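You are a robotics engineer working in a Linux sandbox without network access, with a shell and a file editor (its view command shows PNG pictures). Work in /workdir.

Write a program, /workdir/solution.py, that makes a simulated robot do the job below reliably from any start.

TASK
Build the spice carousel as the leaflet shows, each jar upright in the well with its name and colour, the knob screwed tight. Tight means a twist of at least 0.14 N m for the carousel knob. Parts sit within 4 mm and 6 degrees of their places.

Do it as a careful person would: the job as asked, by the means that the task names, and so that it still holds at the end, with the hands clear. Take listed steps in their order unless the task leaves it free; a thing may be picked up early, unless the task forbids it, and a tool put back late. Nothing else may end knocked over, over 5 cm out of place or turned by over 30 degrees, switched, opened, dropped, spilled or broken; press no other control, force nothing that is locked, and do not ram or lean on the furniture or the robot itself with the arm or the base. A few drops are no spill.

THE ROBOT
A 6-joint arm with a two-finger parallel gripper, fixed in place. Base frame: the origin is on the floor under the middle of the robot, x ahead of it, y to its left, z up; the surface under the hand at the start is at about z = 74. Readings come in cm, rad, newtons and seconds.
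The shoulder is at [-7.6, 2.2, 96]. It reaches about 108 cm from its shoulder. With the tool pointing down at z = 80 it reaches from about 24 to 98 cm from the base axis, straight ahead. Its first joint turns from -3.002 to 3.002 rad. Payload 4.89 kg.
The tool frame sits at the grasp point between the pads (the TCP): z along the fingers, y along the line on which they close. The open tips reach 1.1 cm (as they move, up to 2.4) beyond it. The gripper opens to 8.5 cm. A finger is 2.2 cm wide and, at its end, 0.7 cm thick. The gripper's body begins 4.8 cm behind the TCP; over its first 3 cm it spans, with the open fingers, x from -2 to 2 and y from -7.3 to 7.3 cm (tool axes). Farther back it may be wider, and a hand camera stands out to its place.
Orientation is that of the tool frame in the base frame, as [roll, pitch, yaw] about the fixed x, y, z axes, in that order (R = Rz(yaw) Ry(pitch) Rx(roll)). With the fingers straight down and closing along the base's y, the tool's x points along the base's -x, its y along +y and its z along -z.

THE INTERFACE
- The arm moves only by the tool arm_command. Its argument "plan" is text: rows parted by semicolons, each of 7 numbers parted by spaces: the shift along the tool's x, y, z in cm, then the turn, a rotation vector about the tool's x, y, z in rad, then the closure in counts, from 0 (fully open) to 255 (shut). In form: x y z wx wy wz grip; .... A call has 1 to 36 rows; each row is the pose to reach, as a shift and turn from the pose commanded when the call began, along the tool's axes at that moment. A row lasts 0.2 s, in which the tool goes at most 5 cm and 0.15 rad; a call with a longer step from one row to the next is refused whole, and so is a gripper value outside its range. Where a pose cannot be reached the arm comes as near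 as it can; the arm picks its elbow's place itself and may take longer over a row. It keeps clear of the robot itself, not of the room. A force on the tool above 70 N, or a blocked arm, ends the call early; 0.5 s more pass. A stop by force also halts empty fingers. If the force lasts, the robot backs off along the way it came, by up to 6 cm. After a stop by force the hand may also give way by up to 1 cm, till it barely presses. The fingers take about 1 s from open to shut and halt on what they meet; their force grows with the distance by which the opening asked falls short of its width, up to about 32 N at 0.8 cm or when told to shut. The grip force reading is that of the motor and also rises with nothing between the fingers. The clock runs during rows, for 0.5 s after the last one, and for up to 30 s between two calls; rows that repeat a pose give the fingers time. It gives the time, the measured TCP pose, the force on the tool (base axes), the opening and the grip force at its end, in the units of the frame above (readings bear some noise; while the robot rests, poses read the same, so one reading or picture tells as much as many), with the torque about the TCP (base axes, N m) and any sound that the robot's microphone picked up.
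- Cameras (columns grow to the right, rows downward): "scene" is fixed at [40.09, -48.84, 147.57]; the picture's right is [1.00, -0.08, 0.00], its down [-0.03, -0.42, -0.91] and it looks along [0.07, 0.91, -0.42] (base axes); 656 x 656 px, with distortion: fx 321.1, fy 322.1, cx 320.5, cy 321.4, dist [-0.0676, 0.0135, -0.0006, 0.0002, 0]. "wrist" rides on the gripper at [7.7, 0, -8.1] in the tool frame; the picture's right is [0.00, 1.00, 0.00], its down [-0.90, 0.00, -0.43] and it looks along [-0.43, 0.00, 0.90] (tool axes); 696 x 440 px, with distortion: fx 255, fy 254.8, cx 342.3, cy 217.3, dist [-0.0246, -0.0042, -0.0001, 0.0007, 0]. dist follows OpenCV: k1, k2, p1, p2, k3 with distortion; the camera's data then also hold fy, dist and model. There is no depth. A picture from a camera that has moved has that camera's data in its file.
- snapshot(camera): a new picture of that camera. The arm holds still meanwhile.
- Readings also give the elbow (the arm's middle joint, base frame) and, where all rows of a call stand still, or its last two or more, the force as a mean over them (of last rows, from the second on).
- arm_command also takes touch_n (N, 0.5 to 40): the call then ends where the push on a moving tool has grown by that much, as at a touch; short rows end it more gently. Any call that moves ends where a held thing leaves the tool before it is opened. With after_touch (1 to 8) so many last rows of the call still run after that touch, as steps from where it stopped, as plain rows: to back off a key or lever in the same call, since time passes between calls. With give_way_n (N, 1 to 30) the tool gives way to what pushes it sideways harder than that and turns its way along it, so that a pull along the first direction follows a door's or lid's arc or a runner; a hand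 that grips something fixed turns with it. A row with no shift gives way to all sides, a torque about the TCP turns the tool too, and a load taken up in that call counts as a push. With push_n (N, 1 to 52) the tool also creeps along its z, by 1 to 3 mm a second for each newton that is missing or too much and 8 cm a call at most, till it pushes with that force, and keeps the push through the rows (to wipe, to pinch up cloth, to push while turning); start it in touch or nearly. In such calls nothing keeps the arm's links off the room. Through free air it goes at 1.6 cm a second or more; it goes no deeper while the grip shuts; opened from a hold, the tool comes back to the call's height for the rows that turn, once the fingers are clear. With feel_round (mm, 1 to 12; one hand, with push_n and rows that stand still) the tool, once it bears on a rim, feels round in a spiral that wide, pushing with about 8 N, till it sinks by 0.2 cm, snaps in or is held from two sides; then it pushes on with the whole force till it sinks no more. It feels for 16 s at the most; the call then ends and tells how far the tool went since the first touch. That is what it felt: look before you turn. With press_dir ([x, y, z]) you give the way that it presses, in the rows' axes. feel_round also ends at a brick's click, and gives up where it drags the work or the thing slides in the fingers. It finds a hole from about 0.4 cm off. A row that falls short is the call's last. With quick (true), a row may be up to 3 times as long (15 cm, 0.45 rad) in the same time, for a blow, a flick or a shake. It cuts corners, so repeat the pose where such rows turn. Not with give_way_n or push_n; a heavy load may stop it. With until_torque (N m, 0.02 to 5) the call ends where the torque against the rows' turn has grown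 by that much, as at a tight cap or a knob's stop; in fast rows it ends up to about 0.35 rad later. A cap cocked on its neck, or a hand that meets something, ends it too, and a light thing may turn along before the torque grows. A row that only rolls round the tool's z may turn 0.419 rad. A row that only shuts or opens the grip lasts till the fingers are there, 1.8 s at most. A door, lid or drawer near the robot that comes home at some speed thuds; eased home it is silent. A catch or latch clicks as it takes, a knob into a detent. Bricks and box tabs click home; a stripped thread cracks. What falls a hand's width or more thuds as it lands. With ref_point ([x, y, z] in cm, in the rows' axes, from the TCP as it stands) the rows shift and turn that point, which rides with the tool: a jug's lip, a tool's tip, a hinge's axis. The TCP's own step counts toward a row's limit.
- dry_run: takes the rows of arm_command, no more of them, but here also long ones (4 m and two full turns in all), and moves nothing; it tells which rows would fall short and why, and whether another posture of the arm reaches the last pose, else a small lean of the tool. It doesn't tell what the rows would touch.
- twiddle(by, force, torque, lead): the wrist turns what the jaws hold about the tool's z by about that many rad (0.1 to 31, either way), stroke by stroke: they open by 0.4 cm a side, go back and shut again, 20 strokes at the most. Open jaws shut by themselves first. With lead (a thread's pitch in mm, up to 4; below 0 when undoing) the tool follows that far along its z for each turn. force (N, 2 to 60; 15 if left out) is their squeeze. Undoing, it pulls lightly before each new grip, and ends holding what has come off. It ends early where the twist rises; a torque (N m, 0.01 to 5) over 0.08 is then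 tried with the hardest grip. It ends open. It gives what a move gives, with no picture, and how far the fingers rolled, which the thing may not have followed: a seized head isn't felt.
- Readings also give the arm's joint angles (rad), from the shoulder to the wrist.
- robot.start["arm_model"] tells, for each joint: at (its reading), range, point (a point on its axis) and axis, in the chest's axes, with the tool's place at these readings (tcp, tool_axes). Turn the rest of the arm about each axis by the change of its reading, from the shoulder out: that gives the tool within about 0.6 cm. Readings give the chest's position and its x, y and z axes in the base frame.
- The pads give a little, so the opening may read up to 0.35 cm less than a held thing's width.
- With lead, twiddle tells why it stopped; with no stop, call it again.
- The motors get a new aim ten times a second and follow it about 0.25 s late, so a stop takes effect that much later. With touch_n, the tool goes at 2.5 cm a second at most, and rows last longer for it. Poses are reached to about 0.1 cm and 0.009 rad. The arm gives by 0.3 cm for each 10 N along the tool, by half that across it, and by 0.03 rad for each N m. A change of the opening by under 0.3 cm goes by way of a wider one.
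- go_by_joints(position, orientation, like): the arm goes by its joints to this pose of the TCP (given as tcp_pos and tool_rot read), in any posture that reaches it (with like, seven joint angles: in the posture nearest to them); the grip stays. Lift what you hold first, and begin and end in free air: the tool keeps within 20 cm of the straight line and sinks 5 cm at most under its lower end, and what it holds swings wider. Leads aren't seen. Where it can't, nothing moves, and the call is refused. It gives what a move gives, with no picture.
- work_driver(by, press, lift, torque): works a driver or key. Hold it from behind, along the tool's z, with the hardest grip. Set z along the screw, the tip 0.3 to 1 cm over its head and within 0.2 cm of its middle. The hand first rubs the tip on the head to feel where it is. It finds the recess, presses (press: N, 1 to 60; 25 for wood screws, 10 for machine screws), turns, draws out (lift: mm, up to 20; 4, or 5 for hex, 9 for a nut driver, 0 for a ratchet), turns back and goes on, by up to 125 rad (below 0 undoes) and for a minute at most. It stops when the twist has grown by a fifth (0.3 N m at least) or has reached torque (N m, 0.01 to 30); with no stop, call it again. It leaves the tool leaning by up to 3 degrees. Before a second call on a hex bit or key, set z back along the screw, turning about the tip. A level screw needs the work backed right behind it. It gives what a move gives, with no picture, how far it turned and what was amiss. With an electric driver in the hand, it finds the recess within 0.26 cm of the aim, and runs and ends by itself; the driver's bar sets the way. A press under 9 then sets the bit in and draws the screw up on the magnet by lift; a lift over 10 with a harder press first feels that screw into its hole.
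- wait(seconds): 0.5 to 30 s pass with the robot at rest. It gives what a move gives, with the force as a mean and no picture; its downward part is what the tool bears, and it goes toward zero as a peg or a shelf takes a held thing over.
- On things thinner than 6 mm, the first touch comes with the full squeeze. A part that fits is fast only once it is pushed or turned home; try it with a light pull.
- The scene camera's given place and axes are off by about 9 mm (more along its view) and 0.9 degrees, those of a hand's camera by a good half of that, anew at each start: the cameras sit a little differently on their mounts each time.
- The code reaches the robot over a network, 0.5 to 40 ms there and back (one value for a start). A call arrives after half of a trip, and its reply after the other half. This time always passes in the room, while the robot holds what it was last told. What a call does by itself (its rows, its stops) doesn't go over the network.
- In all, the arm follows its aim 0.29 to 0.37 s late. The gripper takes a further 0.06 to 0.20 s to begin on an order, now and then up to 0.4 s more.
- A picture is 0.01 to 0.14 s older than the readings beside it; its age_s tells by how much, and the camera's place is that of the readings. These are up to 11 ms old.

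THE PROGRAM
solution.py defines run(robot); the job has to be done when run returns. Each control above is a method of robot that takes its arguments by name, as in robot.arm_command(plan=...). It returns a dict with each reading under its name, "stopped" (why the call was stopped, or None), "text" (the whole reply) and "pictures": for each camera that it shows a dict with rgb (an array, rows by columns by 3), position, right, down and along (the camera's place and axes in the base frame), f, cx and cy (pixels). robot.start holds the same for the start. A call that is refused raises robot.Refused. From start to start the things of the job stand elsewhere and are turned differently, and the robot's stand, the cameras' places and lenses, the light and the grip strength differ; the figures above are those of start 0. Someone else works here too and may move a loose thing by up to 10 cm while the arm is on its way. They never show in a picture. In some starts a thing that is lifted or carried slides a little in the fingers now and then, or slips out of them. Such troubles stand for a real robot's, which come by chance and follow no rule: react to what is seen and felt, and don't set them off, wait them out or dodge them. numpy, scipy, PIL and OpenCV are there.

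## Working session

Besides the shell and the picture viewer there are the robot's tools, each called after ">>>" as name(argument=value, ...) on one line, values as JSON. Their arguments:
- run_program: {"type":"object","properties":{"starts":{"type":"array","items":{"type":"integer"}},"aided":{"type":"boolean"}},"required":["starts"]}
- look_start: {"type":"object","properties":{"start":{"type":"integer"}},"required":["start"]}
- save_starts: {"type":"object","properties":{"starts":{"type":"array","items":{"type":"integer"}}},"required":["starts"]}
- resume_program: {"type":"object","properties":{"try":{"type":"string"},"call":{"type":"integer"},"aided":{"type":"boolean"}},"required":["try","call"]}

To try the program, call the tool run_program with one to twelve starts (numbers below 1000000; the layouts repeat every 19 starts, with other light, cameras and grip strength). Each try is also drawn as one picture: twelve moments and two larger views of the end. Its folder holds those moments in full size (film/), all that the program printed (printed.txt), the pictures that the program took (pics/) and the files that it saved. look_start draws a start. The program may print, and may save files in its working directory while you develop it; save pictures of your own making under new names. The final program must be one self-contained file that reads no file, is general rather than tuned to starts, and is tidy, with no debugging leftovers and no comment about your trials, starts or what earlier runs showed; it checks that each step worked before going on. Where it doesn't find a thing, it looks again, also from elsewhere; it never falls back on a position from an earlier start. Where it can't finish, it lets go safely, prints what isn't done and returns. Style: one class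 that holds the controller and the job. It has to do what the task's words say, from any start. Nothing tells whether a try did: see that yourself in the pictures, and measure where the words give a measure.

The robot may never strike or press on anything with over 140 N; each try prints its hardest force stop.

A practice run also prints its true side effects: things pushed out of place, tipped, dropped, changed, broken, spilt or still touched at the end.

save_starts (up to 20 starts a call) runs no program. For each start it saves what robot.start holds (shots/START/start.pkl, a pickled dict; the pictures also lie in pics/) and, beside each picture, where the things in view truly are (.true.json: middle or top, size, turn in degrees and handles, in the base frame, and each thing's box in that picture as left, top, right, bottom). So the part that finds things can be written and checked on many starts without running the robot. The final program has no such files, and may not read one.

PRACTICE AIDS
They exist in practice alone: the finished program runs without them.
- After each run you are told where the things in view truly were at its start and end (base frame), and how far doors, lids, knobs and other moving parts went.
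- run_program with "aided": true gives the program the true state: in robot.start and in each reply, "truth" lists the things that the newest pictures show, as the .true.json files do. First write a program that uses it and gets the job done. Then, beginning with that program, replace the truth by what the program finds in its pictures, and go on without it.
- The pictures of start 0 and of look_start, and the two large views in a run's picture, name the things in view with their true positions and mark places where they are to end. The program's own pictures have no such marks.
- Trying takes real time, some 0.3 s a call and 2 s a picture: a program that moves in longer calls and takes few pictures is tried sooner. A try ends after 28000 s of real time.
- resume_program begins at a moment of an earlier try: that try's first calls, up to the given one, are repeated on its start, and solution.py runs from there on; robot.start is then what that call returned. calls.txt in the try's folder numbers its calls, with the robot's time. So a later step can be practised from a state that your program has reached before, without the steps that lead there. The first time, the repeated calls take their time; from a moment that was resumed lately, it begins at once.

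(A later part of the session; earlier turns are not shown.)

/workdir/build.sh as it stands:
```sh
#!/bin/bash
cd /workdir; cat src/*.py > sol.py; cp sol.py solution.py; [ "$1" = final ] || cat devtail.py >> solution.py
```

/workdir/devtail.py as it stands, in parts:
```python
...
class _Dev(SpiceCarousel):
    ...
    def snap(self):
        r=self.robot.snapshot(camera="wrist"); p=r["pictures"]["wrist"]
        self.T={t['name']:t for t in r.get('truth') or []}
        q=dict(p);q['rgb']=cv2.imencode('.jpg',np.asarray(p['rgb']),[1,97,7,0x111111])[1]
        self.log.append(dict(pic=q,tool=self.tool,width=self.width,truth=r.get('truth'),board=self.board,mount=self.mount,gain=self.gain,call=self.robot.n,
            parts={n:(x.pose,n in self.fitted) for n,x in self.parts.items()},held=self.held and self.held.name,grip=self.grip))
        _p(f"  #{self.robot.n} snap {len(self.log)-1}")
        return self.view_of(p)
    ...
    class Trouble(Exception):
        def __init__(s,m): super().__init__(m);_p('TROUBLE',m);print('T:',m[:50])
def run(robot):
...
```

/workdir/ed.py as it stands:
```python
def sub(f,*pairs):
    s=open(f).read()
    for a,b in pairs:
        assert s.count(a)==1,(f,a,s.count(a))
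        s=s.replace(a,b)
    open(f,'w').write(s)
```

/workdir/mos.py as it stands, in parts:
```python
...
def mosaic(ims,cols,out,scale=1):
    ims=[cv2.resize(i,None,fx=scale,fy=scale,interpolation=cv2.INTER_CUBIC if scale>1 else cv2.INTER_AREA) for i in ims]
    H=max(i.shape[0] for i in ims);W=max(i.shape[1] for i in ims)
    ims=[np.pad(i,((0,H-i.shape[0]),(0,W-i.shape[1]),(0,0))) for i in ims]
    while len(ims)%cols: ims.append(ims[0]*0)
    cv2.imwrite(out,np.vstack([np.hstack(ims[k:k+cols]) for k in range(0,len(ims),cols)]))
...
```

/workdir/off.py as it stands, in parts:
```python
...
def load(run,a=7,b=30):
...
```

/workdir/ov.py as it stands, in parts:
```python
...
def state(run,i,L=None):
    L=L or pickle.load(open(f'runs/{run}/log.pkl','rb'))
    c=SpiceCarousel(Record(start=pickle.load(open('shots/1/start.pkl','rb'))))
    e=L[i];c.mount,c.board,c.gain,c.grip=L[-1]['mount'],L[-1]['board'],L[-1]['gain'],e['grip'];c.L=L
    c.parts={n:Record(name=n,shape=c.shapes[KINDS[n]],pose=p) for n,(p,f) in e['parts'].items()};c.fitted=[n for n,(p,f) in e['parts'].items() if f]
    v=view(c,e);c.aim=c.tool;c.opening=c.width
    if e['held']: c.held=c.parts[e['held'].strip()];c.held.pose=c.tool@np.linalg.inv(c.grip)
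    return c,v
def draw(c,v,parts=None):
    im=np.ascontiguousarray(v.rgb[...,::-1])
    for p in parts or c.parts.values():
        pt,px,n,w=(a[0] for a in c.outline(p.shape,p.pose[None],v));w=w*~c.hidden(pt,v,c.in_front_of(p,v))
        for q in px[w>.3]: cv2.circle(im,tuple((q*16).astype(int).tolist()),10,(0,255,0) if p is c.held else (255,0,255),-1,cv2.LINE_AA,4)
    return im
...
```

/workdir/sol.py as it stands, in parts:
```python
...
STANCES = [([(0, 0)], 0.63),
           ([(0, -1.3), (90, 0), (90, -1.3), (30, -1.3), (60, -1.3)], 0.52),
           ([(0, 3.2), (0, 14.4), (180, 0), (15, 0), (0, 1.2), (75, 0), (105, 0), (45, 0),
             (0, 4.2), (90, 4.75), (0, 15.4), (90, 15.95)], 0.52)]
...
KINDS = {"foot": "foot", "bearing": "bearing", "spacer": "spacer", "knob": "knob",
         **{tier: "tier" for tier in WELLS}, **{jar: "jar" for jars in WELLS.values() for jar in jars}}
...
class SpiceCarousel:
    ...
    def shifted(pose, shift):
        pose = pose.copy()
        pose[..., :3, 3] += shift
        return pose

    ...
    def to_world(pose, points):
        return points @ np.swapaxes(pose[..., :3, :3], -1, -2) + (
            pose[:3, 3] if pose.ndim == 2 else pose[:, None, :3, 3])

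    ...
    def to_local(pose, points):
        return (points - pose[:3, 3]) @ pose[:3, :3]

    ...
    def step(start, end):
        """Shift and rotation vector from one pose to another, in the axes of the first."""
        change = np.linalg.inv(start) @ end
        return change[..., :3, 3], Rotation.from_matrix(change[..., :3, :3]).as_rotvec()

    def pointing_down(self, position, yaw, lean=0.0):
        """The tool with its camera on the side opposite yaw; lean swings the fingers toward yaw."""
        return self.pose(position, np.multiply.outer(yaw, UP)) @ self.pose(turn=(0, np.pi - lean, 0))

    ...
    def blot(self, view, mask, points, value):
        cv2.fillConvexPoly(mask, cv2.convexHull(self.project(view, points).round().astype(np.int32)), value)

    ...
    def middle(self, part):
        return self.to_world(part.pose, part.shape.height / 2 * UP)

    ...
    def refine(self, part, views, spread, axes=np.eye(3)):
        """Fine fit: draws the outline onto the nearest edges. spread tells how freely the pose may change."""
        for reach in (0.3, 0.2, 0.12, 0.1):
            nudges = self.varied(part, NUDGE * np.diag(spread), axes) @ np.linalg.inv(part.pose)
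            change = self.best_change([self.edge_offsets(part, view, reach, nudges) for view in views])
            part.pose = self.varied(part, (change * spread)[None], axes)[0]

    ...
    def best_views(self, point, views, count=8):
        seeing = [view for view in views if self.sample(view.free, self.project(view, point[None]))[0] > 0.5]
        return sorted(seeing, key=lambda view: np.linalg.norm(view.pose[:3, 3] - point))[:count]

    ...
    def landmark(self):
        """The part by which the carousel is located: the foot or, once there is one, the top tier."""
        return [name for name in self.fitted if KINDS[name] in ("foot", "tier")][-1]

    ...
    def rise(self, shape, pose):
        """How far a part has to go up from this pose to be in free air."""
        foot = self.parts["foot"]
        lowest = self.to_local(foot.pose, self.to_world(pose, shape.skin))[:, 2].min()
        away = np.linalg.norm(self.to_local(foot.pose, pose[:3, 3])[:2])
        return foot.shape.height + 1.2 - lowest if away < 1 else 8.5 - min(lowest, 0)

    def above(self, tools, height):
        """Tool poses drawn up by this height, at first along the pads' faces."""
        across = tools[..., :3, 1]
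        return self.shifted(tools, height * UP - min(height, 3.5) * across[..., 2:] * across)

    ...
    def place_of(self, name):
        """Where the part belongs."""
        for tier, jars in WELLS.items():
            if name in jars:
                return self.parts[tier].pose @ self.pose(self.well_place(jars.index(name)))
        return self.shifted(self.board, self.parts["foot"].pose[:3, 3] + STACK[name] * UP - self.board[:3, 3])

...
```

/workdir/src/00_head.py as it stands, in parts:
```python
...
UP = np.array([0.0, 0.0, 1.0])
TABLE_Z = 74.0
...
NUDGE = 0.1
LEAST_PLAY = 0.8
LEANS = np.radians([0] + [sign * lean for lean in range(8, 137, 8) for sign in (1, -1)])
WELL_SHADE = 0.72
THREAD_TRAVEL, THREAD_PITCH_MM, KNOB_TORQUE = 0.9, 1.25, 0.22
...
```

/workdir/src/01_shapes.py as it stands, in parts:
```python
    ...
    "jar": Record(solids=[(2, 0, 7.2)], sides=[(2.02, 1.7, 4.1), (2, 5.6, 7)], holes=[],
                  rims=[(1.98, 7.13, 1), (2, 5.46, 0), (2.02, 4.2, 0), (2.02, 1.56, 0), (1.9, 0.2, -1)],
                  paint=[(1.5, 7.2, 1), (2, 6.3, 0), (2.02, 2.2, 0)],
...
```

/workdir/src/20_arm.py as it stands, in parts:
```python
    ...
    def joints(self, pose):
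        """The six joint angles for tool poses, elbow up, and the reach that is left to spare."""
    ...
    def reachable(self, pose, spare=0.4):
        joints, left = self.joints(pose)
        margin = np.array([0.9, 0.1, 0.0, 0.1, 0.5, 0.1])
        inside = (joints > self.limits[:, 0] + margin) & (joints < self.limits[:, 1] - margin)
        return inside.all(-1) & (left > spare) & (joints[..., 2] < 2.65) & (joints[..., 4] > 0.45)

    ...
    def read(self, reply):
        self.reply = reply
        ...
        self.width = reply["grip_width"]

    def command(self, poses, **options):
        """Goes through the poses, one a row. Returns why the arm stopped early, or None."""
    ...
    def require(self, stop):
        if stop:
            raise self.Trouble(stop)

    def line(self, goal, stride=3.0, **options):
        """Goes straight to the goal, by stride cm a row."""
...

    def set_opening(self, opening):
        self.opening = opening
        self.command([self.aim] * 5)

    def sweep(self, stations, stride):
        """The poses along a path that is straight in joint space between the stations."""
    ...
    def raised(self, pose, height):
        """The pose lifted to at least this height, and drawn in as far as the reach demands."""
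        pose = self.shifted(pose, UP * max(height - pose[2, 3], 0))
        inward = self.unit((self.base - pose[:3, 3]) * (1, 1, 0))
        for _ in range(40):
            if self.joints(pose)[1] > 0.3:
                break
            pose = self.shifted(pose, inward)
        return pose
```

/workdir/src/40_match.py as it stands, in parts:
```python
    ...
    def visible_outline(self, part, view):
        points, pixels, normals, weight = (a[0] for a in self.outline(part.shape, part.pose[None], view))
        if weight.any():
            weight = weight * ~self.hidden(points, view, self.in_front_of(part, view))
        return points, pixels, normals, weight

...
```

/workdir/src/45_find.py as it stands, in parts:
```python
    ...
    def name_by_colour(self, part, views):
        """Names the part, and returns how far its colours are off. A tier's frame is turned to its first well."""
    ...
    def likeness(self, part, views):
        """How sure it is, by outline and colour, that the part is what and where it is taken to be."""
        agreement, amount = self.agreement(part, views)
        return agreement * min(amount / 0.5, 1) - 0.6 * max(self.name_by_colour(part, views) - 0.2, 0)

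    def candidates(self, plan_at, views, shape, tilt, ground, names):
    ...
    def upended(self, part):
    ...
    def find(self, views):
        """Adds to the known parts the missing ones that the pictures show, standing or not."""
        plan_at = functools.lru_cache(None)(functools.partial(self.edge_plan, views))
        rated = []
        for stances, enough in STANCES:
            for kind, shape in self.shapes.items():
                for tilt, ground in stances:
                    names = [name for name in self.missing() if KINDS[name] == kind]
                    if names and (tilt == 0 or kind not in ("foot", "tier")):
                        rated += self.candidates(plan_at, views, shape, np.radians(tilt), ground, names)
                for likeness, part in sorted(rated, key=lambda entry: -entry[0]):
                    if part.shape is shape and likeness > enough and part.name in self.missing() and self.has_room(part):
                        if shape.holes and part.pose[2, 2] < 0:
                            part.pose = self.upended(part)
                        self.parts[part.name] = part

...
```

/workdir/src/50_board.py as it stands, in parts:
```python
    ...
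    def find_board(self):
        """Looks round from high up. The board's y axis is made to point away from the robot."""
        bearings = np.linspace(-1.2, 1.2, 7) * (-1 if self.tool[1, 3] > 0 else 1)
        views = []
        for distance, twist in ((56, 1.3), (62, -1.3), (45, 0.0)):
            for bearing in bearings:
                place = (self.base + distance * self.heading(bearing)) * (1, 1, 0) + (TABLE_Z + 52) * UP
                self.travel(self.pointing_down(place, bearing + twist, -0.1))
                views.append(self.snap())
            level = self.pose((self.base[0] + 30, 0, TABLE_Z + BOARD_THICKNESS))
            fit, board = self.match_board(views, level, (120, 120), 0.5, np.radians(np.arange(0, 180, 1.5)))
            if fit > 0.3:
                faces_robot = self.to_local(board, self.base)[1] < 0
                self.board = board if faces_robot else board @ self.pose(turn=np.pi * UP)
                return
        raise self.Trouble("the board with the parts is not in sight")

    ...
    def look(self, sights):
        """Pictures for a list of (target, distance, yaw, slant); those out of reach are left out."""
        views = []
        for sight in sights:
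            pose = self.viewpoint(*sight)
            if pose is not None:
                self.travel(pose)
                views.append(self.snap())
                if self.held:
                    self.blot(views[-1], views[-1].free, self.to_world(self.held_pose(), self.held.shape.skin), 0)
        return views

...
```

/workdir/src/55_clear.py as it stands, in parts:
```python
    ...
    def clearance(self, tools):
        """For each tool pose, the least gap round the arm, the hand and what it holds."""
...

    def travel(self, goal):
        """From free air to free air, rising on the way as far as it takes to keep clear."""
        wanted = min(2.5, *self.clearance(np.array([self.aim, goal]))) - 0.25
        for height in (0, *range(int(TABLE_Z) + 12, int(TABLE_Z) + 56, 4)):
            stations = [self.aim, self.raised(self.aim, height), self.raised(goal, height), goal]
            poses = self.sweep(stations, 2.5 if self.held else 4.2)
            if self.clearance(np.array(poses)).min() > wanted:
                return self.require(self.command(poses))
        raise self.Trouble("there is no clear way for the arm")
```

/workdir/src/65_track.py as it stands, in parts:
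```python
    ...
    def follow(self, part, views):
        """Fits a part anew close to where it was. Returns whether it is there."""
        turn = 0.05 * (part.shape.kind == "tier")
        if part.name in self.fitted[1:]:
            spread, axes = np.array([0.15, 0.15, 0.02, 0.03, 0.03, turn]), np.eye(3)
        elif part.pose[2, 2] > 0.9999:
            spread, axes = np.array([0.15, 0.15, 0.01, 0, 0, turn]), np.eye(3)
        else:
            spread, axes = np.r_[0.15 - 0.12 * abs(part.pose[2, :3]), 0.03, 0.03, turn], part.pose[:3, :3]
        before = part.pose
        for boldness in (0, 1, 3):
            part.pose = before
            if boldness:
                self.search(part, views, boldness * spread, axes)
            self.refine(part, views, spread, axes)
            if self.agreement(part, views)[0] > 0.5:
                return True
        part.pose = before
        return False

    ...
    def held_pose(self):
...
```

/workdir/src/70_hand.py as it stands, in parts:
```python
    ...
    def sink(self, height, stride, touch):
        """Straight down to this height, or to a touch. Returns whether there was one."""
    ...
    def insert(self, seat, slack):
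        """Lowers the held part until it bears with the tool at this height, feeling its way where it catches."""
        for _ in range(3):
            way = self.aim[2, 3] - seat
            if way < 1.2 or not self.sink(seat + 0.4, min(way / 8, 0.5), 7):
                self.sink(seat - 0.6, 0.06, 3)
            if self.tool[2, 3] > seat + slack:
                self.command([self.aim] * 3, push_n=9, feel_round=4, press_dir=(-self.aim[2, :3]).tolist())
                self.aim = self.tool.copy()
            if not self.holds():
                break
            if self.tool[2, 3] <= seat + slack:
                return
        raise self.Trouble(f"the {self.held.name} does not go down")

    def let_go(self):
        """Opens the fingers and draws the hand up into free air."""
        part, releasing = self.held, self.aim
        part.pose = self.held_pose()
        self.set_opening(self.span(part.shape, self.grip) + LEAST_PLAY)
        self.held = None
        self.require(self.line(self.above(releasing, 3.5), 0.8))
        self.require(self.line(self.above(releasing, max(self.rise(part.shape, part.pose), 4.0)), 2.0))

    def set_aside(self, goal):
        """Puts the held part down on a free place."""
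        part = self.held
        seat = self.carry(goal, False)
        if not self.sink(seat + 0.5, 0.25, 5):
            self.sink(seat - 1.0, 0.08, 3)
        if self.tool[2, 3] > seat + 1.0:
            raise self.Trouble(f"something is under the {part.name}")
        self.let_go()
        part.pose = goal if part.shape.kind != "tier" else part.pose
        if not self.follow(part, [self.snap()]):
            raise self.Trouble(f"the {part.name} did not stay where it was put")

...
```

```bash
cd /workdir && python - <<'E'
from ed import sub
sub('src/00_head.py',("LEAST_PLAY = 0.8\n","LEAST_PLAY = 0.8\nLEAST_LIFT = -0.23  # how far the upper arm may lean back over the robot's stand\n"))
sub('src/01_shapes.py',("(1.98, 7.13, 1)","(1.95, 7.16, 1)"))
sub('src/20_arm.py',("(left > spare) & (joints[..., 2] < 2.65)","(left > spare) & (joints[..., 1] > LEAST_LIFT) & (joints[..., 2] < 2.65)"),
("and drawn in as far as","and drawn in or out as far as"),
("""            if self.joints(pose)[1] > 0.3:
                break
            pose = self.shifted(pose, inward)
""","""            joints, spare = self.joints(pose)
            if spare > 0.3 and joints[1] > LEAST_LIFT - 0.01:
                break
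            pose = self.shifted(pose, -inward if spare > 0.3 else inward)
"""),("self.command([self.aim] * 5)","self.command([self.aim] * 4)"))
sub('src/40_match.py',("""        if weight.any():
""","""        if part is self.held and part.shape.kind == "jar":  # the well's edge would show through the glass
            weight = weight * (self.to_local(part.pose, points)[:, 2] > 1)
        if weight.any():
"""))
sub('src/50_board.py',("self.travel(self.pointing_down(place, bearing + twist, -0.1))","self.travel(self.raised(self.pointing_down(place, bearing + twist, -0.1), 0))"),
("""            if pose is not None:
                self.travel(pose)
                views.append(self.snap())
                if self.held:
                    self.blot(views[-1], views[-1].free, self.to_world(self.held_pose(), self.held.shape.skin), 0)
""","""            way = pose is not None and self.way_to(pose)
            if way:
                self.command(way)
                self.require(self.reply["stopped"])
                views.append(self.snap())
                if self.held:
                    self.blot(views[-1], views[-1].free, self.to_world(self.held_pose(), self.held.shape.skin), 0)
"""))
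s=open('src/55_clear.py').read()
s=s[:s.index("    def travel")]+'''    def way_to(self, goal):
        """The poses from free air to free air, rising on the way as far as it takes to keep clear, or None."""
        at_ends = self.clearance(np.array([self.aim, goal])).min()
        for wanted in (min(at_ends, 2.5) - 0.25, min(at_ends, 0.9) - 0.4):
            for height in (0, *range(int(TABLE_Z) + 12, int(TABLE_Z) + 56, 4)):
                up, down = ([self.raised(end, level) for level in np.arange(height, end[2, 3], -7.0)]
                            for end in (self.aim, goal))
                poses = self.sweep([self.aim, *up[::-1], *down, goal], 2.5 if self.held else 4.2)
                if self.clearance(np.array(poses)).min() > wanted:
                    return poses
        return None

    def travel(self, goal):
        way = self.way_to(goal)
        self.require(self.command(way) if way else "there is no clear way for the arm")
'''
open('src/55_clear.py','w').write(s)
sub('src/65_track.py',("""            spread, axes = np.r_[0.15 - 0.12 * abs(part.pose[2, :3]), 0.03, 0.03, turn], part.pose[:3, :3]
""","""            axes = part.pose[:3, :3]
            tilts = 0.03 * (abs(axes[2, :2]) ** 2 + 0.1 + (part.shape.height < 5))
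            spread = np.r_[0.15 - 0.13 * abs(axes[2]), tilts, turn]
"""))
sub('src/70_hand.py',("""            if self.tool[2, 3] > seat + slack:
                self.command([self.aim] * 3, push_n=9, feel_round=4, press_dir=(-self.aim[2, :3]).tolist())
                self.aim = self.tool.copy()
""","""            if self.tool[2, 3] - seat > max(slack, way - 0.1):
                self.command([self.aim] * 3, push_n=9, feel_round=4, press_dir=(-self.aim[2, :3]).tolist())
                self.aim = self.tool.copy()
"""),("""        for _ in range(3):
            way =""","""        for attempt in range(6):
            way ="""),("self.sink(seat - 0.6, 0.06, 3)","self.sink(seat - 0.6, 0.06, 6 if attempt else 3)"),
('''"""Opens the fingers and draws the hand up into free air."""''','''"""Opens the fingers and draws the hand up into free air. Returns a picture taken on the way."""'''),
("""        self.require(self.line(self.above(releasing, 3.5), 0.8))
        self.require(self.line(self.above(releasing, max(self.rise(part.shape, part.pose), 4.0)), 2.0))
""","""        self.require(self.line(self.above(releasing, 3.5), 0.8))
        view = self.snap()
        self.require(self.line(self.above(releasing, max(self.rise(part.shape, part.pose), 4.0)), 2.0))
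        return view

    def turn_tier_back(self):
        \"\"\"Turns the tier, by the held jar in its well, to face as on the leaflet if it has crept round.\"\"\"
        tier = self.parts[self.landmark()]
        place = self.place_of(tier.name)
        crept = self.step(place, tier.pose)[1] * UP
        if abs(crept[2]) > np.radians(2):
            back = place @ self.pose(turn=-crept) @ np.linalg.inv(place)
            if not self.line(self.shifted(back @ self.aim, 0.05 * UP), 0.06, touch_n=4):
                tier.pose = back @ tier.pose
"""),
("""        self.let_go()
        part.pose = goal if part.shape.kind != "tier" else part.pose
        if not self.follow(part, [self.snap()]):""","""        views = [self.let_go()]
        part.pose = goal @ self.pose(turn=self.step(goal, part.pose)[1] * UP * (part.shape.kind == "tier"))
        if not self.follow(part, views):"""),
("""        self.let_go()
        views = [self.snap()]
""","""        if part.shape.kind == "jar":
            self.turn_tier_back()
        views = [self.let_go()]
"""))
sub('devtail.py',(";print('T:',m[:50])",""))
E
./build.sh; python t10.py 1 ; cat > rep.sh <<'E'
#!/bin/bash
# rep.sh RUN : one line per start
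for d in runs/$1_start*; do echo "${d#runs/} $(tail -1 $d/trace.txt | cut -c5-) takes $(grep -c ^TAKE $d/trace.txt) feel $(grep -c "feel_round" $d/trace.txt) slid $(grep gauge $d/trace.txt | grep -vc 'd \[ *-\?0\. *-\?0\. *-\?0\.\]')"; awk '/^TAKE/{p=$2} /^  #/{n=$1} /^TROUBLE/{$1="";sub(/stopped in row [0-9]*: /,"");print "    ",p,n,substr($0,1,45)} /Error/{print}' $d/trace.txt; done
E
chmod +x rep.sh
```

```text
1 46s bear 1.4 l0U | bear 3.1 l40 | waln 2.3 l40 | garl 9.9 l120 s-19L | garl 3.6 l48U | knob 0.6 l8U
```

>>> run_program(starts=[1,5,7,10,11,13,16,17], aided=true)

```text
start 1: the program ran to its end; ended at 405 s after 221 calls; force stops 0; side effects: none; picture: runs/018_start1/film.png
truly, at the start (base frame, cm): carousel foot middle [46.1, 51.5, 85.3], turned -1.0 degrees; brass bearing middle [60.1, 39.7, 76.0], turned -86.0 degrees; spacer tube middle [39.8, 40.5, 78.8], turned -35.0 degrees; thyme jar middle [49.7, 63.5, 78.9], turned -132.0 degrees; sage jar middle [76.1, 29.8, 78.9], turned -152.0 degrees; mint jar middle [74.7, 44.9, 78.9], turned -8.0 degrees; rosemary jar middle [60.7, 33.2, 78.9], turned -101.0 degrees; garlic jar middle [85.4, 68.0, 76.0], turned 91.0 degrees; pepper jar middle [39.1, 62.5, 78.9], turned -108.0 degrees; walnut tier middle [22.5, 39.5, 77.4], turned -1.0 degrees; paprika jar middle [68.0, 38.6, 78.9], turned -22.0 degrees; cumin jar middle [59.0, 67.4, 78.9], turned 18.0 degrees; turmeric jar middle [67.6, 53.3, 78.9], turned -104.0 degrees; cloves jar middle [59.9, 48.6, 78.9], turned -173.0 degrees; sumac jar middle [68.0, 30.8, 78.9], turned -147.0 degrees; juniper jar middle [73.4, 61.4, 78.9], turned -78.0 degrees
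truly, at the end (base frame, cm): carousel foot middle [46.1, 51.4, 85.3], turned 0.0 degrees; spacer tube middle [39.8, 40.5, 78.8], turned -35.0 degrees; thyme jar middle [51.2, 54.2, 82.4], turned -18.0 degrees; sage jar middle [46.4, 57.2, 82.4], turned -164.0 degrees; mint jar middle [41.4, 54.6, 82.5], turned -90.0 degrees; rosemary jar middle [60.7, 33.2, 78.9], turned -101.0 degrees; garlic jar middle [85.4, 68.0, 76.0], turned 91.0 degrees; pepper jar middle [50.9, 48.4, 82.5], turned -100.0 degrees; walnut tier middle [46.1, 51.5, 80.6], turned -2.0 degrees; paprika jar middle [68.0, 38.6, 78.9], turned -22.0 degrees; cumin jar middle [59.0, 67.4, 78.9], turned 18.0 degrees; turmeric jar middle [67.6, 53.3, 78.9], turned -104.0 degrees; cloves jar middle [59.9, 48.6, 78.9], turned -173.0 degrees; sumac jar middle [68.0, 30.8, 78.9], turned -147.0 degrees; juniper jar middle [73.4, 61.4, 78.9], turned -78.0 degrees; bamboo tier middle [22.7, 58.9, 77.4], turned -1.0 degrees
s)
    ~~~~~~~~~~~^^^^^^^^^^^^^^^^^^^^^^^^^^^
  File "solution.py", line 526, in refine
    change = self.best_change([self.edge_offsets(part, view, reach, nudges) for view in views])
  File "solution.py", line 560, in best_change
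    slopes, offsets, weights, scales = map(np.concatenate, zip(*terms))
    ^^^^^^^^^^^^^^^^^^^^^^^^^^^^^^^^
ValueError: not enough values to unpack (expected 4, got 0)

start 5: the program ran to its end; ended at 1156 s after 543 calls; force stops 0; side effects: none; picture: runs/018_start5/film.png
truly, at the start (base frame, cm): carousel foot middle [46.0, 52.0, 85.3], turned 0.0 degrees; brass bearing middle [57.1, 39.5, 76.0], turned 2.0 degrees; spacer tube middle [49.2, 40.9, 78.8], turned -152.0 degrees; thyme jar middle [67.6, 38.0, 78.9], turned 7.0 degrees; sage jar middle [45.1, 34.4, 78.9], turned 11.0 degrees; mint jar middle [75.9, 61.1, 78.9], turned -69.0 degrees; rosemary jar middle [57.5, 32.9, 78.9], turned -82.0 degrees; garlic jar middle [82.5, 57.2, 77.2], turned -84.0 degrees; pepper jar middle [63.4, 45.6, 78.9], turned -166.0 degrees; walnut tier middle [27.0, 38.2, 77.4], turned 97.0 degrees; paprika jar middle [60.5, 53.4, 78.9], turned 7.0 degrees; cumin jar middle [84.1, 68.5, 76.0], turned 98.0 degrees; turmeric jar middle [77.4, 42.6, 78.9], turned 125.0 degrees; cloves jar middle [53.2, 63.1, 78.9], turned -31.0 degrees; sumac jar middle [78.9, 32.5, 78.9], turned -57.0 degrees; juniper jar middle [64.5, 62.2, 78.9], turned 87.0 degrees
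truly, at the end (base frame, cm): sage jar middle [46.0, 57.6, 82.5], turned -41.0 degrees; mint jar middle [41.1, 54.7, 82.5], turned -139.0 degrees; rosemary jar middle [41.2, 49.1, 82.5], turned -21.0 degrees; garlic jar middle [46.1, 46.2, 82.5], turned 34.0 degrees; walnut tier middle [46.0, 51.9, 80.6], turned 1.0 degrees; paprika jar middle [50.9, 54.8, 93.7], turned 52.0 degrees; cumin jar middle [46.1, 57.6, 93.7], turned 103.0 degrees; turmeric jar middle [41.1, 54.9, 93.7], turned -137.0 degrees; cloves jar middle [41.0, 49.2, 93.7], turned 22.0 degrees; sumac jar middle [45.8, 46.3, 93.7], turned -7.0 degrees; juniper jar middle [50.8, 49.0, 93.7], turned -114.0 degrees; bamboo tier middle [46.0, 52.0, 91.8], turned -1.0 degrees; carousel knob middle [46.0, 52.0, 97.3], turned 112.0 degrees; large beech board middle [46.0, 49.5, 74.7], turned 0.0 degrees
The carousel is built and its knob is tight.

start 7: the program ran to its end; ended at 1002 s after 457 calls; force stops 0; side effects: none; picture: runs/018_start7/film.png
truly, at the start (base frame, cm): carousel foot middle [42.0, 59.3, 85.3], turned -85.0 degrees; brass bearing middle [35.3, 29.1, 75.4], turned 148.0 degrees; spacer tube middle [55.1, 31.4, 78.8], turned -149.0 degrees; thyme jar middle [74.1, 67.3, 78.9], turned -33.0 degrees; sage jar middle [81.4, 39.2, 78.1], turned 93.0 degrees; mint jar middle [54.2, 60.2, 78.9], turned 166.0 degrees; rosemary jar middle [50.2, 44.6, 78.9], turned -18.0 degrees; garlic jar middle [60.5, 61.1, 78.9], turned 0.0 degrees; pepper jar middle [66.7, 52.3, 78.9], turned 0.0 degrees; walnut tier middle [22.5, 39.8, 77.4], turned 0.0 degrees; paprika jar middle [36.6, 37.0, 78.9], turned 83.0 degrees; cumin jar middle [53.5, 66.6, 78.9], turned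 -178.0 degrees; turmeric jar middle [73.0, 34.3, 78.9], turned -17.0 degrees; cloves jar middle [57.3, 45.0, 78.9], turned -47.0 degrees; sumac jar middle [73.7, 42.3, 78.9], turned 82.0 degrees; juniper jar middle [66.9, 35.8, 78.9], turned -168.0 degrees
truly, at the end (base frame, cm): rosemary jar middle [37.0, 56.4, 82.5], turned -98.0 degrees; walnut tier middle [42.0, 59.2, 80.6], turned 0.0 degrees; paprika jar middle [46.8, 62.1, 93.7], turned 93.0 degrees; cumin jar middle [42.0, 64.9, 93.7], turned 112.0 degrees; turmeric jar middle [37.0, 62.0, 93.7], turned 113.0 degrees; cloves jar middle [37.2, 56.4, 93.7], turned -118.0 degrees; sumac jar middle [42.0, 53.4, 93.7], turned 125.0 degrees; juniper jar middle [46.9, 56.3, 93.7], turned 111.0 degrees; bamboo tier middle [42.0, 59.2, 91.8], turned 0.0 degrees; carousel knob middle [42.0, 59.3, 97.3], turned -167.0 degrees; large beech board middle [46.0, 49.5, 74.7], turned 0.0 degrees; short oak bar middle [23.0, 72.0, 75.1], turned 0.0 degrees; spice carousel leaflet middle [59.5, 88.0, 87.3], turned 9.0 degrees
The carousel is built and its knob is tight.

start 10: the program ran to its end; ended at 928 s after 422 calls; force stops 0; side effects: none; picture: runs/018_start10/film.png
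truly, at the start (base frame, cm): carousel foot middle [46.4, 48.2, 85.3], turned -70.0 degrees; brass bearing middle [41.1, 32.3, 76.0], turned -70.0 degrees; spacer tube middle [39.8, 62.9, 78.8], turned -35.0 degrees; thyme jar middle [76.4, 38.6, 78.9], turned 150.0 degrees; sage jar middle [72.4, 29.4, 78.9], turned -99.0 degrees; mint jar middle [68.1, 56.0, 78.9], turned -3.0 degrees; rosemary jar middle [66.7, 62.7, 78.9], turned 82.0 degrees; garlic jar middle [74.0, 62.9, 78.9], turned -20.0 degrees; pepper jar middle [66.6, 27.3, 78.9], turned 175.0 degrees; walnut tier middle [27.5, 34.8, 77.4], turned 0.0 degrees; paprika jar middle [60.9, 48.9, 78.9], turned 28.0 degrees; cumin jar middle [61.4, 55.6, 78.9], turned 90.0 degrees; turmeric jar middle [82.1, 28.6, 78.9], turned -2.0 degrees; cloves jar middle [57.3, 27.9, 78.9], turned -115.0 degrees; sumac jar middle [83.6, 42.1, 78.9], turned -62.0 degrees; juniper jar middle [83.3, 56.7, 77.3], turned -87.0 degrees
truly, at the end (base frame, cm): sage jar middle [46.4, 54.0, 82.5], turned -153.0 degrees; mint jar middle [41.4, 51.1, 82.5], turned -136.0 degrees; rosemary jar middle [41.3, 45.5, 82.5], turned -10.0 degrees; garlic jar middle [46.2, 42.6, 82.5], turned 20.0 degrees; walnut tier middle [46.3, 48.2, 80.6], turned -1.0 degrees; paprika jar middle [51.1, 51.2, 93.7], turned 39.0 degrees; cumin jar middle [46.1, 53.9, 93.7], turned 170.0 degrees; turmeric jar middle [41.3, 50.9, 93.7], turned 79.0 degrees; cloves jar middle [41.3, 45.1, 93.7], turned -14.0 degrees; sumac jar middle [46.3, 42.5, 93.7], turned -21.0 degrees; juniper jar middle [51.2, 45.4, 93.7], turned 102.0 degrees; bamboo tier middle [46.3, 48.1, 91.8], turned 1.0 degrees; carousel knob middle [46.4, 48.2, 97.3], turned 4.0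 degrees; large beech board middle [51.0, 44.5, 74.7], turned 0.0 degrees
The carousel is built and its knob is tight.

start 11: the program ran to its end; ended at 1156 s after 532 calls; force stops 0; side effects: none; picture: runs/018_start11/film.png
truly, at the start (base frame, cm): carousel foot middle [69.5, -35.1, 85.3], turned 180.0 degrees; brass bearing middle [42.6, -25.2, 76.0], turned 114.0 degrees; spacer tube middle [64.3, -48.5, 78.8], turned -44.0 degrees; thyme jar middle [41.0, -74.9, 76.0], turned -10.0 degrees; sage jar middle [55.5, -28.9, 78.9], turned -25.0 degrees; mint jar middle [55.7, -64.7, 78.9], turned -97.0 degrees; rosemary jar middle [67.2, -56.9, 78.9], turned 172.0 degrees; garlic jar middle [78.2, -56.3, 78.9], turned 78.0 degrees; pepper jar middle [55.7, -50.5, 78.9], turned -97.0 degrees; walnut tier middle [49.8, -12.5, 77.4], turned -90.0 degrees; paprika jar middle [52.7, -57.1, 78.9], turned 51.0 degrees; cumin jar middle [80.8, -68.6, 76.0], turned -179.0 degrees; turmeric jar middle [48.9, -48.2, 78.9], turned 121.0 degrees; cloves jar middle [72.4, -46.7, 78.9], turned -30.0 degrees; sumac jar middle [51.0, -40.0, 78.9], turned 69.0 degrees; juniper jar middle [72.0, -68.0, 77.3], turned 0.0 degrees
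truly, at the end (base frame, cm): garlic jar middle [63.8, -35.1, 82.5], turned 47.0 degrees; pepper jar middle [66.5, -39.9, 82.5], turned -147.0 degrees; walnut tier middle [69.5, -35.1, 80.6], turned -91.0 degrees; paprika jar middle [72.3, -39.9, 93.7], turned 70.0 degrees; cumin jar middle [75.2, -35.1, 93.7], turned -34.0 degrees; turmeric jar middle [72.4, -30.1, 93.7], turned 100.0 degrees; cloves jar middle [66.6, -30.2, 93.7], turned -154.0 degrees; sumac jar middle [63.8, -35.0, 93.7], turned 9.0 degrees; juniper jar middle [66.7, -39.9, 93.7], turned 110.0 degrees; bamboo tier middle [69.5, -35.1, 91.8], turned -90.0 degrees; carousel knob middle [69.5, -35.1, 97.3], turned 109.0 degrees; large beech board middle [59.5, -36.0, 74.7], turned -90.0 degrees; spice carousel leaflet middle [95.2, -49.1, 87.3], turned -99.0 degrees
The carousel is built and its knob is tight.

start 13: the program ran to its end; ended at 968 s after 440 calls; force stops 0; side effects: none; picture: runs/018_start13/film.png
truly, at the start (base frame, cm): carousel foot middle [51.0, 47.0, 85.3], turned 0.0 degrees; brass bearing middle [39.3, 31.9, 76.0], turned -3.0 degrees; spacer tube middle [50.6, 35.1, 78.8], turned 85.0 degrees; thyme jar middle [71.8, 47.8, 78.9], turned 129.0 degrees; sage jar middle [81.0, 26.4, 78.9], turned 136.0 degrees; mint jar middle [75.2, 40.6, 78.9], turned 23.0 degrees; rosemary jar middle [65.5, 33.0, 78.9], turned 7.0 degrees; garlic jar middle [59.7, 25.5, 78.9], turned 169.0 degrees; pepper jar middle [58.1, 58.8, 78.9], turned 28.0 degrees; walnut tier middle [27.5, 34.8, 77.4], turned 0.0 degrees; paprika jar middle [63.3, 51.8, 78.9], turned 107.0 degrees; cumin jar middle [87.1, 55.2, 77.3], turned -22.0 degrees; turmeric jar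 middle [66.7, 26.0, 78.9], turned 6.0 degrees; cloves jar middle [83.1, 44.2, 78.9], turned -155.0 degrees; sumac jar middle [75.6, 58.1, 78.9], turned -59.0 degrees; juniper jar middle [45.2, 60.6, 78.9], turned 81.0 degrees
truly, at the end (base frame, cm): carousel foot middle [51.0, 46.9, 85.3], turned 0.0 degrees; rosemary jar middle [46.1, 44.1, 82.5], turned 17.0 degrees; garlic jar middle [51.0, 41.2, 82.5], turned -141.0 degrees; pepper jar middle [55.9, 43.9, 82.5], turned -132.0 degrees; walnut tier middle [51.0, 46.9, 80.6], turned 0.0 degrees; paprika jar middle [56.0, 49.7, 93.7], turned 107.0 degrees; cumin jar middle [51.1, 52.6, 93.7], turned -49.0 degrees; turmeric jar middle [46.1, 49.7, 93.7], turned 116.0 degrees; cloves jar middle [45.9, 44.0, 93.7], turned -75.0 degrees; sumac jar middle [50.8, 41.2, 93.7], turned 0.0 degrees; juniper jar middle [55.8, 44.1, 93.7], turned 31.0 degrees; bamboo tier middle [51.0, 46.9, 91.8], turned 0.0 degrees; carousel knob middle [51.0, 46.9, 97.3], turned 140.0 degrees; large beech board middle [51.0, 44.5, 74.7], turned 0.0 degrees
The carousel is built and its knob is tight.

start 16: the program ran to its end; ended at 934 s after 443 calls; force stops 0; side effects: none; picture: runs/018_start16/film.png
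truly, at the start (base frame, cm): carousel foot middle [53.3, 25.0, 85.3], turned -131.0 degrees; brass bearing middle [56.7, 43.0, 76.0], turned 73.0 degrees; spacer tube middle [42.4, 29.8, 78.8], turned 152.0 degrees; thyme jar middle [78.6, 8.6, 78.9], turned 49.0 degrees; sage jar middle [76.3, 15.6, 78.9], turned 63.0 degrees; mint jar middle [73.3, 23.2, 78.9], turned -149.0 degrees; rosemary jar middle [72.1, 43.0, 78.9], turned -147.0 degrees; garlic jar middle [58.8, 12.9, 78.9], turned -156.0 degrees; pepper jar middle [79.7, 31.3, 78.9], turned 51.0 degrees; walnut tier middle [37.0, 40.5, 77.4], turned -45.0 degrees; paprika jar middle [91.9, 12.8, 78.8], turned -111.0 degrees; cumin jar middle [100.9, 16.7, 76.0], turned 53.0 degrees; turmeric jar middle [70.4, -2.2, 78.9], turned -50.0 degrees; cloves jar middle [63.1, 2.5, 78.9], turned -67.0 degrees; sumac jar middle [67.0, 17.5, 78.9], turned 75.0 degrees; juniper jar middle [86.3, 27.3, 78.9], turned 36.0 degrees
truly, at the end (base frame, cm): carousel foot middle [53.3, 25.0, 85.3], turned -131.0 degrees; spacer tube middle [53.4, 25.1, 86.2], turned 140.0 degrees; thyme jar middle [58.7, 23.6, 82.5], turned 128.0 degrees; rosemary jar middle [47.9, 26.7, 82.5], turned 153.0 degrees; garlic jar middle [49.1, 21.1, 82.5], turned 164.0 degrees; pepper jar middle [54.6, 19.6, 82.5], turned -31.0 degrees; walnut tier middle [53.3, 25.1, 80.6], turned -46.0 degrees; paprika jar middle [58.7, 23.6, 93.7], turned 129.0 degrees; cumin jar middle [57.2, 29.0, 93.7], turned 115.0 degrees; turmeric jar middle [51.7, 30.6, 93.7], turned 0.0 degrees; cloves jar middle [47.7, 26.5, 93.7], turned -68.0 degrees; sumac jar middle [49.2, 21.1, 93.7], turned -165.0 degrees; juniper jar middle [54.7, 19.6, 93.7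], turned -55.0 degrees; bamboo tier middle [53.3, 25.0, 91.8], turned -45.0 degrees; carousel knob middle [53.3, 25.0, 97.3], turned -86.0 degrees; large beech board middle [60.5, 30.8, 74.7], turned -45.0 degrees
The carousel is built and its knob is tight.

start 17: the program ran to its end; ended at 965 s after 442 calls; force stops 0; side effects: none; picture: runs/018_start17/film.png
truly, at the start (base frame, cm): carousel foot middle [60.6, -20.4, 85.3], turned 145.0 degrees; brass bearing middle [36.5, -14.0, 76.0], turned -61.0 degrees; spacer tube middle [45.1, -43.7, 78.8], turned 15.0 degrees; thyme jar middle [42.7, -26.9, 78.9], turned 168.0 degrees; sage jar middle [73.2, -48.6, 78.9], turned 11.0 degrees; mint jar middle [86.5, -60.5, 76.0], turned 150.0 degrees; rosemary jar middle [46.3, -38.4, 78.9], turned -107.0 degrees; garlic jar middle [66.1, -35.5, 78.9], turned -90.0 degrees; pepper jar middle [35.8, -40.2, 78.9], turned 156.0 degrees; walnut tier middle [44.8, 2.5, 77.4], turned -90.0 degrees; paprika jar middle [55.8, -37.3, 78.9], turned 74.0 degrees; cumin jar middle [65.5, -51.7, 78.9], turned -26.0 degrees; turmeric jar middle [40.5, -53.0, 78.9], turned 116.0 degrees; cloves jar middle [49.7, -51.4, 78.9], turned -118.0 degrees; sumac jar middle [66.7, -43.7, 78.9], turned 1.0 degrees; juniper jar middle [73.3, -33.9, 78.9], turned -14.0 degrees
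truly, at the end (base frame, cm): carousel foot middle [60.6, -20.4, 85.3], turned 145.0 degrees; thyme jar middle [63.4, -25.2, 82.5], turned -132.0 degrees; rosemary jar middle [57.7, -15.5, 82.5], turned 164.0 degrees; garlic jar middle [54.8, -20.3, 82.5], turned 1.0 degrees; pepper jar middle [57.7, -25.2, 82.5], turned 125.0 degrees; walnut tier middle [60.6, -20.4, 80.6], turned -89.0 degrees; paprika jar middle [63.2, -25.4, 93.7], turned 114.0 degrees; cumin jar middle [66.1, -20.5, 93.7], turned -58.0 degrees; turmeric jar middle [63.4, -15.4, 93.7], turned -174.0 degrees; cloves jar middle [57.8, -15.5, 93.7], turned -119.0 degrees; sumac jar middle [54.7, -20.3, 93.7], turned -60.0 degrees; juniper jar middle [57.6, -25.2, 93.7], turned -107.0 degrees; bamboo tier middle [60.5, -20.4, 91.8], turned -91.0 degrees; carousel knob middle [60.6, -20.4, 97.3], turned -82.0 degrees; large beech board middle [54.5, -21.0, 74.7], turned -90.0 degrees
The carousel is built and its knob is tight.
```

```bash
cd /workdir; ./rep.sh 018; grep -B12 -m1 Traceback runs/018_start1/trace.txt | grep -v "arm_\|snap" | cut -c1-170;  grep -B6 TROUBLE runs/018_start1/trace.txt | grep -v snap | cut -c1-150
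```

```text
018_start1 real 467 cpu 54 takes 8 feel 0 slid 2
     garlic #210  the force on the tool changed by as much as 
ValueError: not enough values to unpack (expected 4, got 0)
018_start10 real 1029 cpu 66 takes 18 feel 0 slid 1
018_start11 real 1208 cpu 151 takes 24 feel 1 slid 5
     sage #112  the force on the tool changed by as much as 
     thyme #147  the force on the tool changed by as much as 
018_start13 real 1009 cpu 81 takes 19 feel 0 slid 5
018_start16 real 1027 cpu 77 takes 19 feel 1 slid 3
018_start17 real 1002 cpu 79 takes 19 feel 0 slid 1
018_start5 real 1250 cpu 124 takes 24 feel 1 slid 9
     bearing #101  the bearing is not in the hand
     cumin #368  the force on the tool changed by as much as 
018_start7 real 1059 cpu 100 takes 20 feel 0 slid 2
     mint #209  the parts are not where they were
FIND [] missing []
Traceback (most recent call last):
TROUBLE stopped in row 7: the force on the tool changed by as much as was asked; the commanded pose now lies on the row's line, as far along as the to
```

```bash
cd /workdir && cat > ctx.sh <<'E'
#!/bin/bash
# ctx.sh RUN_startN CALL before after
grep -B${3:-4} -A${4:-0} -m1 "^  #$2 " runs/$1/trace.txt | sed "s/stopped in row//;s/arm_//;s/{'touch_n': \([0-9]*\)}/tn\1/;s/  */ /g" | cut -c1-${5:-150}
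E
chmod +x ctx.sh; ./ctx.sh 018_start11 112 9; ./ctx.sh 018_start11 147 2;grep "TAKE thyme\|FIND" runs/018_start11/trace.txt | tail -n +2| cut -c1-120;  ./ctx.sh 018_start5 368 2; grep "TAKE cumin" runs/018_start5/trace.txt| cut -c1-100;  ./ctx.sh 018_start7 209 2 1; grep FIND runs/018_start7/trace.txt | tail -1; grep "TAKE garlic" runs/018_start1/trace.txt
cat > t20.py <<'E'
from ov import *
ims=[]
for a in sys.argv[1:]:
    run,call=a.split(':');L=pickle.load(open(f'runs/{run}/log.pkl','rb'));i=max(i for i,e in enumerate(L) if e['call']<=int(call))
    ims.append(np.ascontiguousarray(draw(*state(run,i,L))[60:420,150:540]))
mosaic(ims,4,'/tmp/m.png')
E
python t20.py 018_start1:210 018_start11:112 018_start11:147 018_start5:368
```

```text
 #107 5 t 192.2 [69.1, -34.47, 86.5] F [0.4, 0.2, 0.6] w 3.54 off [ 0.02 -0.02 -0.02] 0.1
 #108 snap 44
 #109 8 t 194.5 [69.15, -34.37, 100.86] F [-0.3, -0.3, -0.8] w 3.54 off [ 0.07 0.08 -0.04] 0.1
 follow True walnut tier a0.85 m0.73 at [ 69.51 -34.99 80.57] tilt 0.0 yaw -90.4 err [ 0.01 0.11 -0.03] T0
TAKE sage cost 0.3 lean 8 tilt 8 goal [ 75.21 -35.02 78.87] [0. 0. 1.] span 4.0
 #110 7 t 197.9 [55.43, -28.79, 89.65] F [-0.1, 0.7, 0.6] w 5.95 off [-0.06 -0.07 -0.11] 0.2
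 #111 snap 45
 follow True sage a0.88 m0.51 at [ 55.51 -28.8 78.91] tilt 0.0 err [0.01 0.1 0.01] T0
 follow True sage a0.88 m0.51 at [ 55.51 -28.8 78.91] tilt 0.0 err [0.01 0.1 0.01] T0
 #112 6 tn6 t 201.0 [55.49, -28.76, 84.52] F [-1.2, 0.3, 1.7] w 5.95 6: TOUCH off [ 0. -0. 0.26] 0.3
 follow True thyme a0.62 m0.38 at [ 40.72 -76.99 75.86] tilt 75.8 err [-0.28 -2.09 -0.14] T90
 follow True thyme a0.51 m0.91 at [ 40.81 -76.63 75.98] tilt 75.8 err [-0.19 -1.73 -0.02] T90
 #147 8 tn4 t 267.8 [40.82, -76.26, 77.49] F [-0.1, 0.3, -0.5] w 4.78 8: TOUCH off [-0.01 -0.12 0.58] 0.4
FIND [('sage', 0.84, [59.0, -25.1, 78.9], 1.0)] missing []
TAKE thyme cost 4.3 lean 48 tilt 25 goal [ 48.94 -25.6   75.3 ] [0. 0. 1.] STOPOVER span 4.0
FIND [('thyme', 0.68, [41.0, -74.8, 75.9], -0.01)] missing []
TAKE thyme cost 5.8 lean 88 tilt 4 goal [ 51.49 -23.05  77.3 ] [-0.71 -0.71  0.  ] STOPOVER span 4.0
TAKE thyme cost 3.5 lean 48 tilt 42 goal [ 53.94 -15.6   75.3 ] [0. 0. 1.] STOPOVER span 4.0
TAKE thyme cost 0.2 lean 8 tilt 8 goal [ 72.33 -39.99  78.82] [ 0.04 -0.    1.  ]  span 4.0
 follow True cumin a0.71 m0.49 at [83.99 68.49 76.05] tilt 92.6 err [-0.11 -0.01 0.05] T91
 follow True cumin a0.70 m0.99 at [83.99 68.51 76.04] tilt 92.6 err [-0.11 0.01 0.04] T91
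 #368 8 tn4 t 666.4 [81.06, 67.44, 77.75] F [0.3, -0.6, 0.5] w 5.95 8: TOUCH off [ 0.03 -0.1 0. ] 0.4
TAKE cumin cost 7.7 lean 112 tilt 25 goal [15.15 53.6  77.3 ] [0.71 0.71 0.  ] STOPOVER span 4.0
TAKE cumin cost 7.8 lean 112 tilt 25 goal [14.1  63.15 77.3 ] [1. 0. 0.] STOPOVER span 4.0
TAKE cumin cost 3.4 lean 56 tilt 34 goal [19.7  48.15 75.3 ] [0. 0. 1.] STOPOVER span 4.0
TAKE cumin cost 0.1 lean 0 tilt 0 goal [45.96 57.76 90.1 ] [ 0.   -0.01  1.  ]  span 4.0
 follow True mint a0.89 m0.49 at [54.12 60.18 78.91] tilt 0.0 err [-0.08 -0.02 0.01] T0
 #208 6 tn6 t 386.7 [54.26, 60.08, 85.67] F [0.4, 0.2, 0.7] w 5.96 off [-0.01 -0.01 -0.08] 0.3
 #209 snap 71
 follow False mint a0.04 m0.51 at [54.12 60.18 78.91] tilt 0.0 err [0.02 7.08 0.01] T0
FIND [('mint', 0.84, [54.0, 53.1, 78.9], 1.0)] missing []
TAKE garlic cost 9.9 lean 120 tilt 35 goal [31.17 41.2  77.3 ] [-0.7   0.71  0.  ] STOPOVER span 4.0
```

View /tmp/m.png

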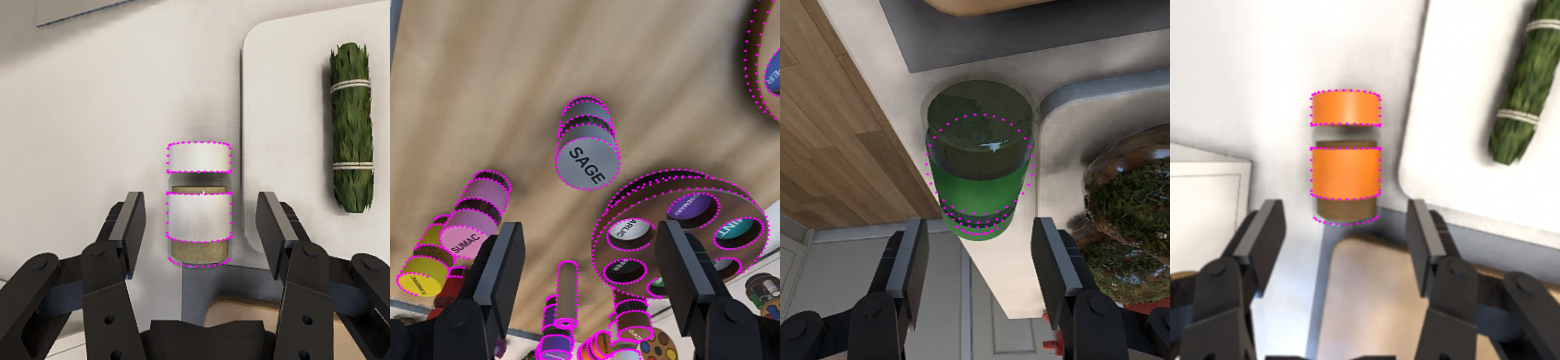

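```bash
cd /workdir && python - <<'E'
from ed import sub
sub('src/45_find.py',("""        return agreement * min(amount / 0.5, 1) - 0.6 * max(self.name_by_colour(part, views) - 0.2, 0)
""","""        sunk = max(TABLE_Z - 0.3 - self.to_world(part.pose, part.shape.skin)[:, 2].min(), 0)
        return agreement * min(amount / 0.5, 1) - 0.6 * max(self.name_by_colour(part, views) - 0.2, 0) - 0.3 * sunk
"""),("for stances, enough in STANCES:","for stances, enough in STANCES if views else []:"))
sub('src/65_track.py',("for boldness in (0, 1, 3):","for boldness in (0, 1, 3) if views else ():"))
E
./build.sh; cat > t21.py <<'E'
from ov import *
import glob
rows=[]
for run in sorted(glob.glob('runs/01[78]_*')):
    run=run[5:];L=pickle.load(open(f'runs/{run}/log.pkl','rb'))
    for i in range(30,len(L)-1):
        n=L[i+1]['held']
        if not n or L[i]['held'] or KINDS[n]!='jar':continue
        c,v=state(run,i,L);V=[view(c,L[i-1]),v];p=c.parts[n];c.follow(p,V);a=c.likeness(p,V);nm=p.name;up=p.pose[2,2]
        p.pose=c.upended(p);c.refine(p,V,(.1,.1,.1,0,0,0));b=c.likeness(p,V)
        rows.append((round(a-b,2),round(a,2),round(b,2),run[3:],n,nm,round(up,1)))
rows.sort();print(len(rows));[print(*r) for r in rows[:8]];print();[print(*r) for r in sorted(rows,key=lambda r:r[1])[:5]];print([r for r in rows if r[4]!=r[5]])
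E
python t21.py &
cat > t22.py <<'E'
from off import *
c,V,T=load('018_start11');R=[]
oc=c.candidates
def cand(*a):
    for x in oc(*a): R.append(x);yield x
c.candidates=cand;c.find(V)
for l,p in sorted(R,key=lambda x:-x[0]):
    if p.name=='thyme' and l>.4:print(round(l,2),c.middle(p),p.pose[:3,2],len(c.best_views(c.middle(p),V)))
E
python t22.py | head -7; wait
```

```text
148
-0.09 0.71 0.8 _start13 cumin sumac 1.0
-0.08 0.68 0.75 _start5 paprika paprika 1.0
-0.04 0.76 0.8 _start17 cumin cumin 1.0
0.02 0.75 0.73 _start10 mint mint 1.0
0.03 0.72 0.69 _start11 pepper pepper 1.0
0.03 0.72 0.69 _start13 pepper pepper 1.0
0.05 0.76 0.71 _start7 pepper pepper 1.0
0.05 0.82 0.78 _start6 turmeric cumin 1.0

0.54 0.63 0.09 _start7 sage sage 0.9
0.25 0.64 0.39 _start6 pepper pepper 0.1
-0.08 0.68 0.75 _start5 paprika paprika 1.0
0.08 0.69 0.61 _start17 pepper pepper 1.0
-0.09 0.71 0.8 _start13 cumin sumac 1.0
[(np.float64(-0.09), np.float64(0.71), np.float64(0.8), '_start13', 'cumin', 'sumac', np.float64(1.0)), (np.float64(0.05), np.float64(0.82), np.float64(0.78), '_start6', 'turmeric', 'cumin', np.float64(1.0)), (np.float64(0.06), np.float64(0.81), np.float64(0.75), '_start10', 'juniper', 'sage', np.float64(1.0)), (np.float64(0.08), np.float64(0.75), np.float64(0.67), '_start16', 'rosemary', 'sage', np.float64(1.0)), (np.float64(0.12), np.float64(0.83), np.float64(0.71), '_start17', 'mint', 'thyme', np.float64(0.0)), (np.float64(0.15), np.float64(0.88), np.float64(0.74), '_start6', 'garlic', 'sage', np.float64(1.0)), (np.float64(0.2), np.float64(0.79), np.float64(0.59), '_start10', 'garlic', 'sage', np.float64(1.0)), (np.float64(0.48), np.float64(0.91), np.float64(0.44), '_start16', 'garlic', 'sage', np.float64(1.0))]
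0.77 [ 40.98 -74.76  75.97] [-0.19 -0.98 -0.01] 8
0.41 [50.52  1.31 76.85] [ 0.26  0.97 -0.02] 8
0.41 [49.89  0.87 78.2 ] [ 0.13  0.99 -0.06] 8
0.4 [50.52  1.29 76.86] [ 0.25  0.97 -0.03] 8
```

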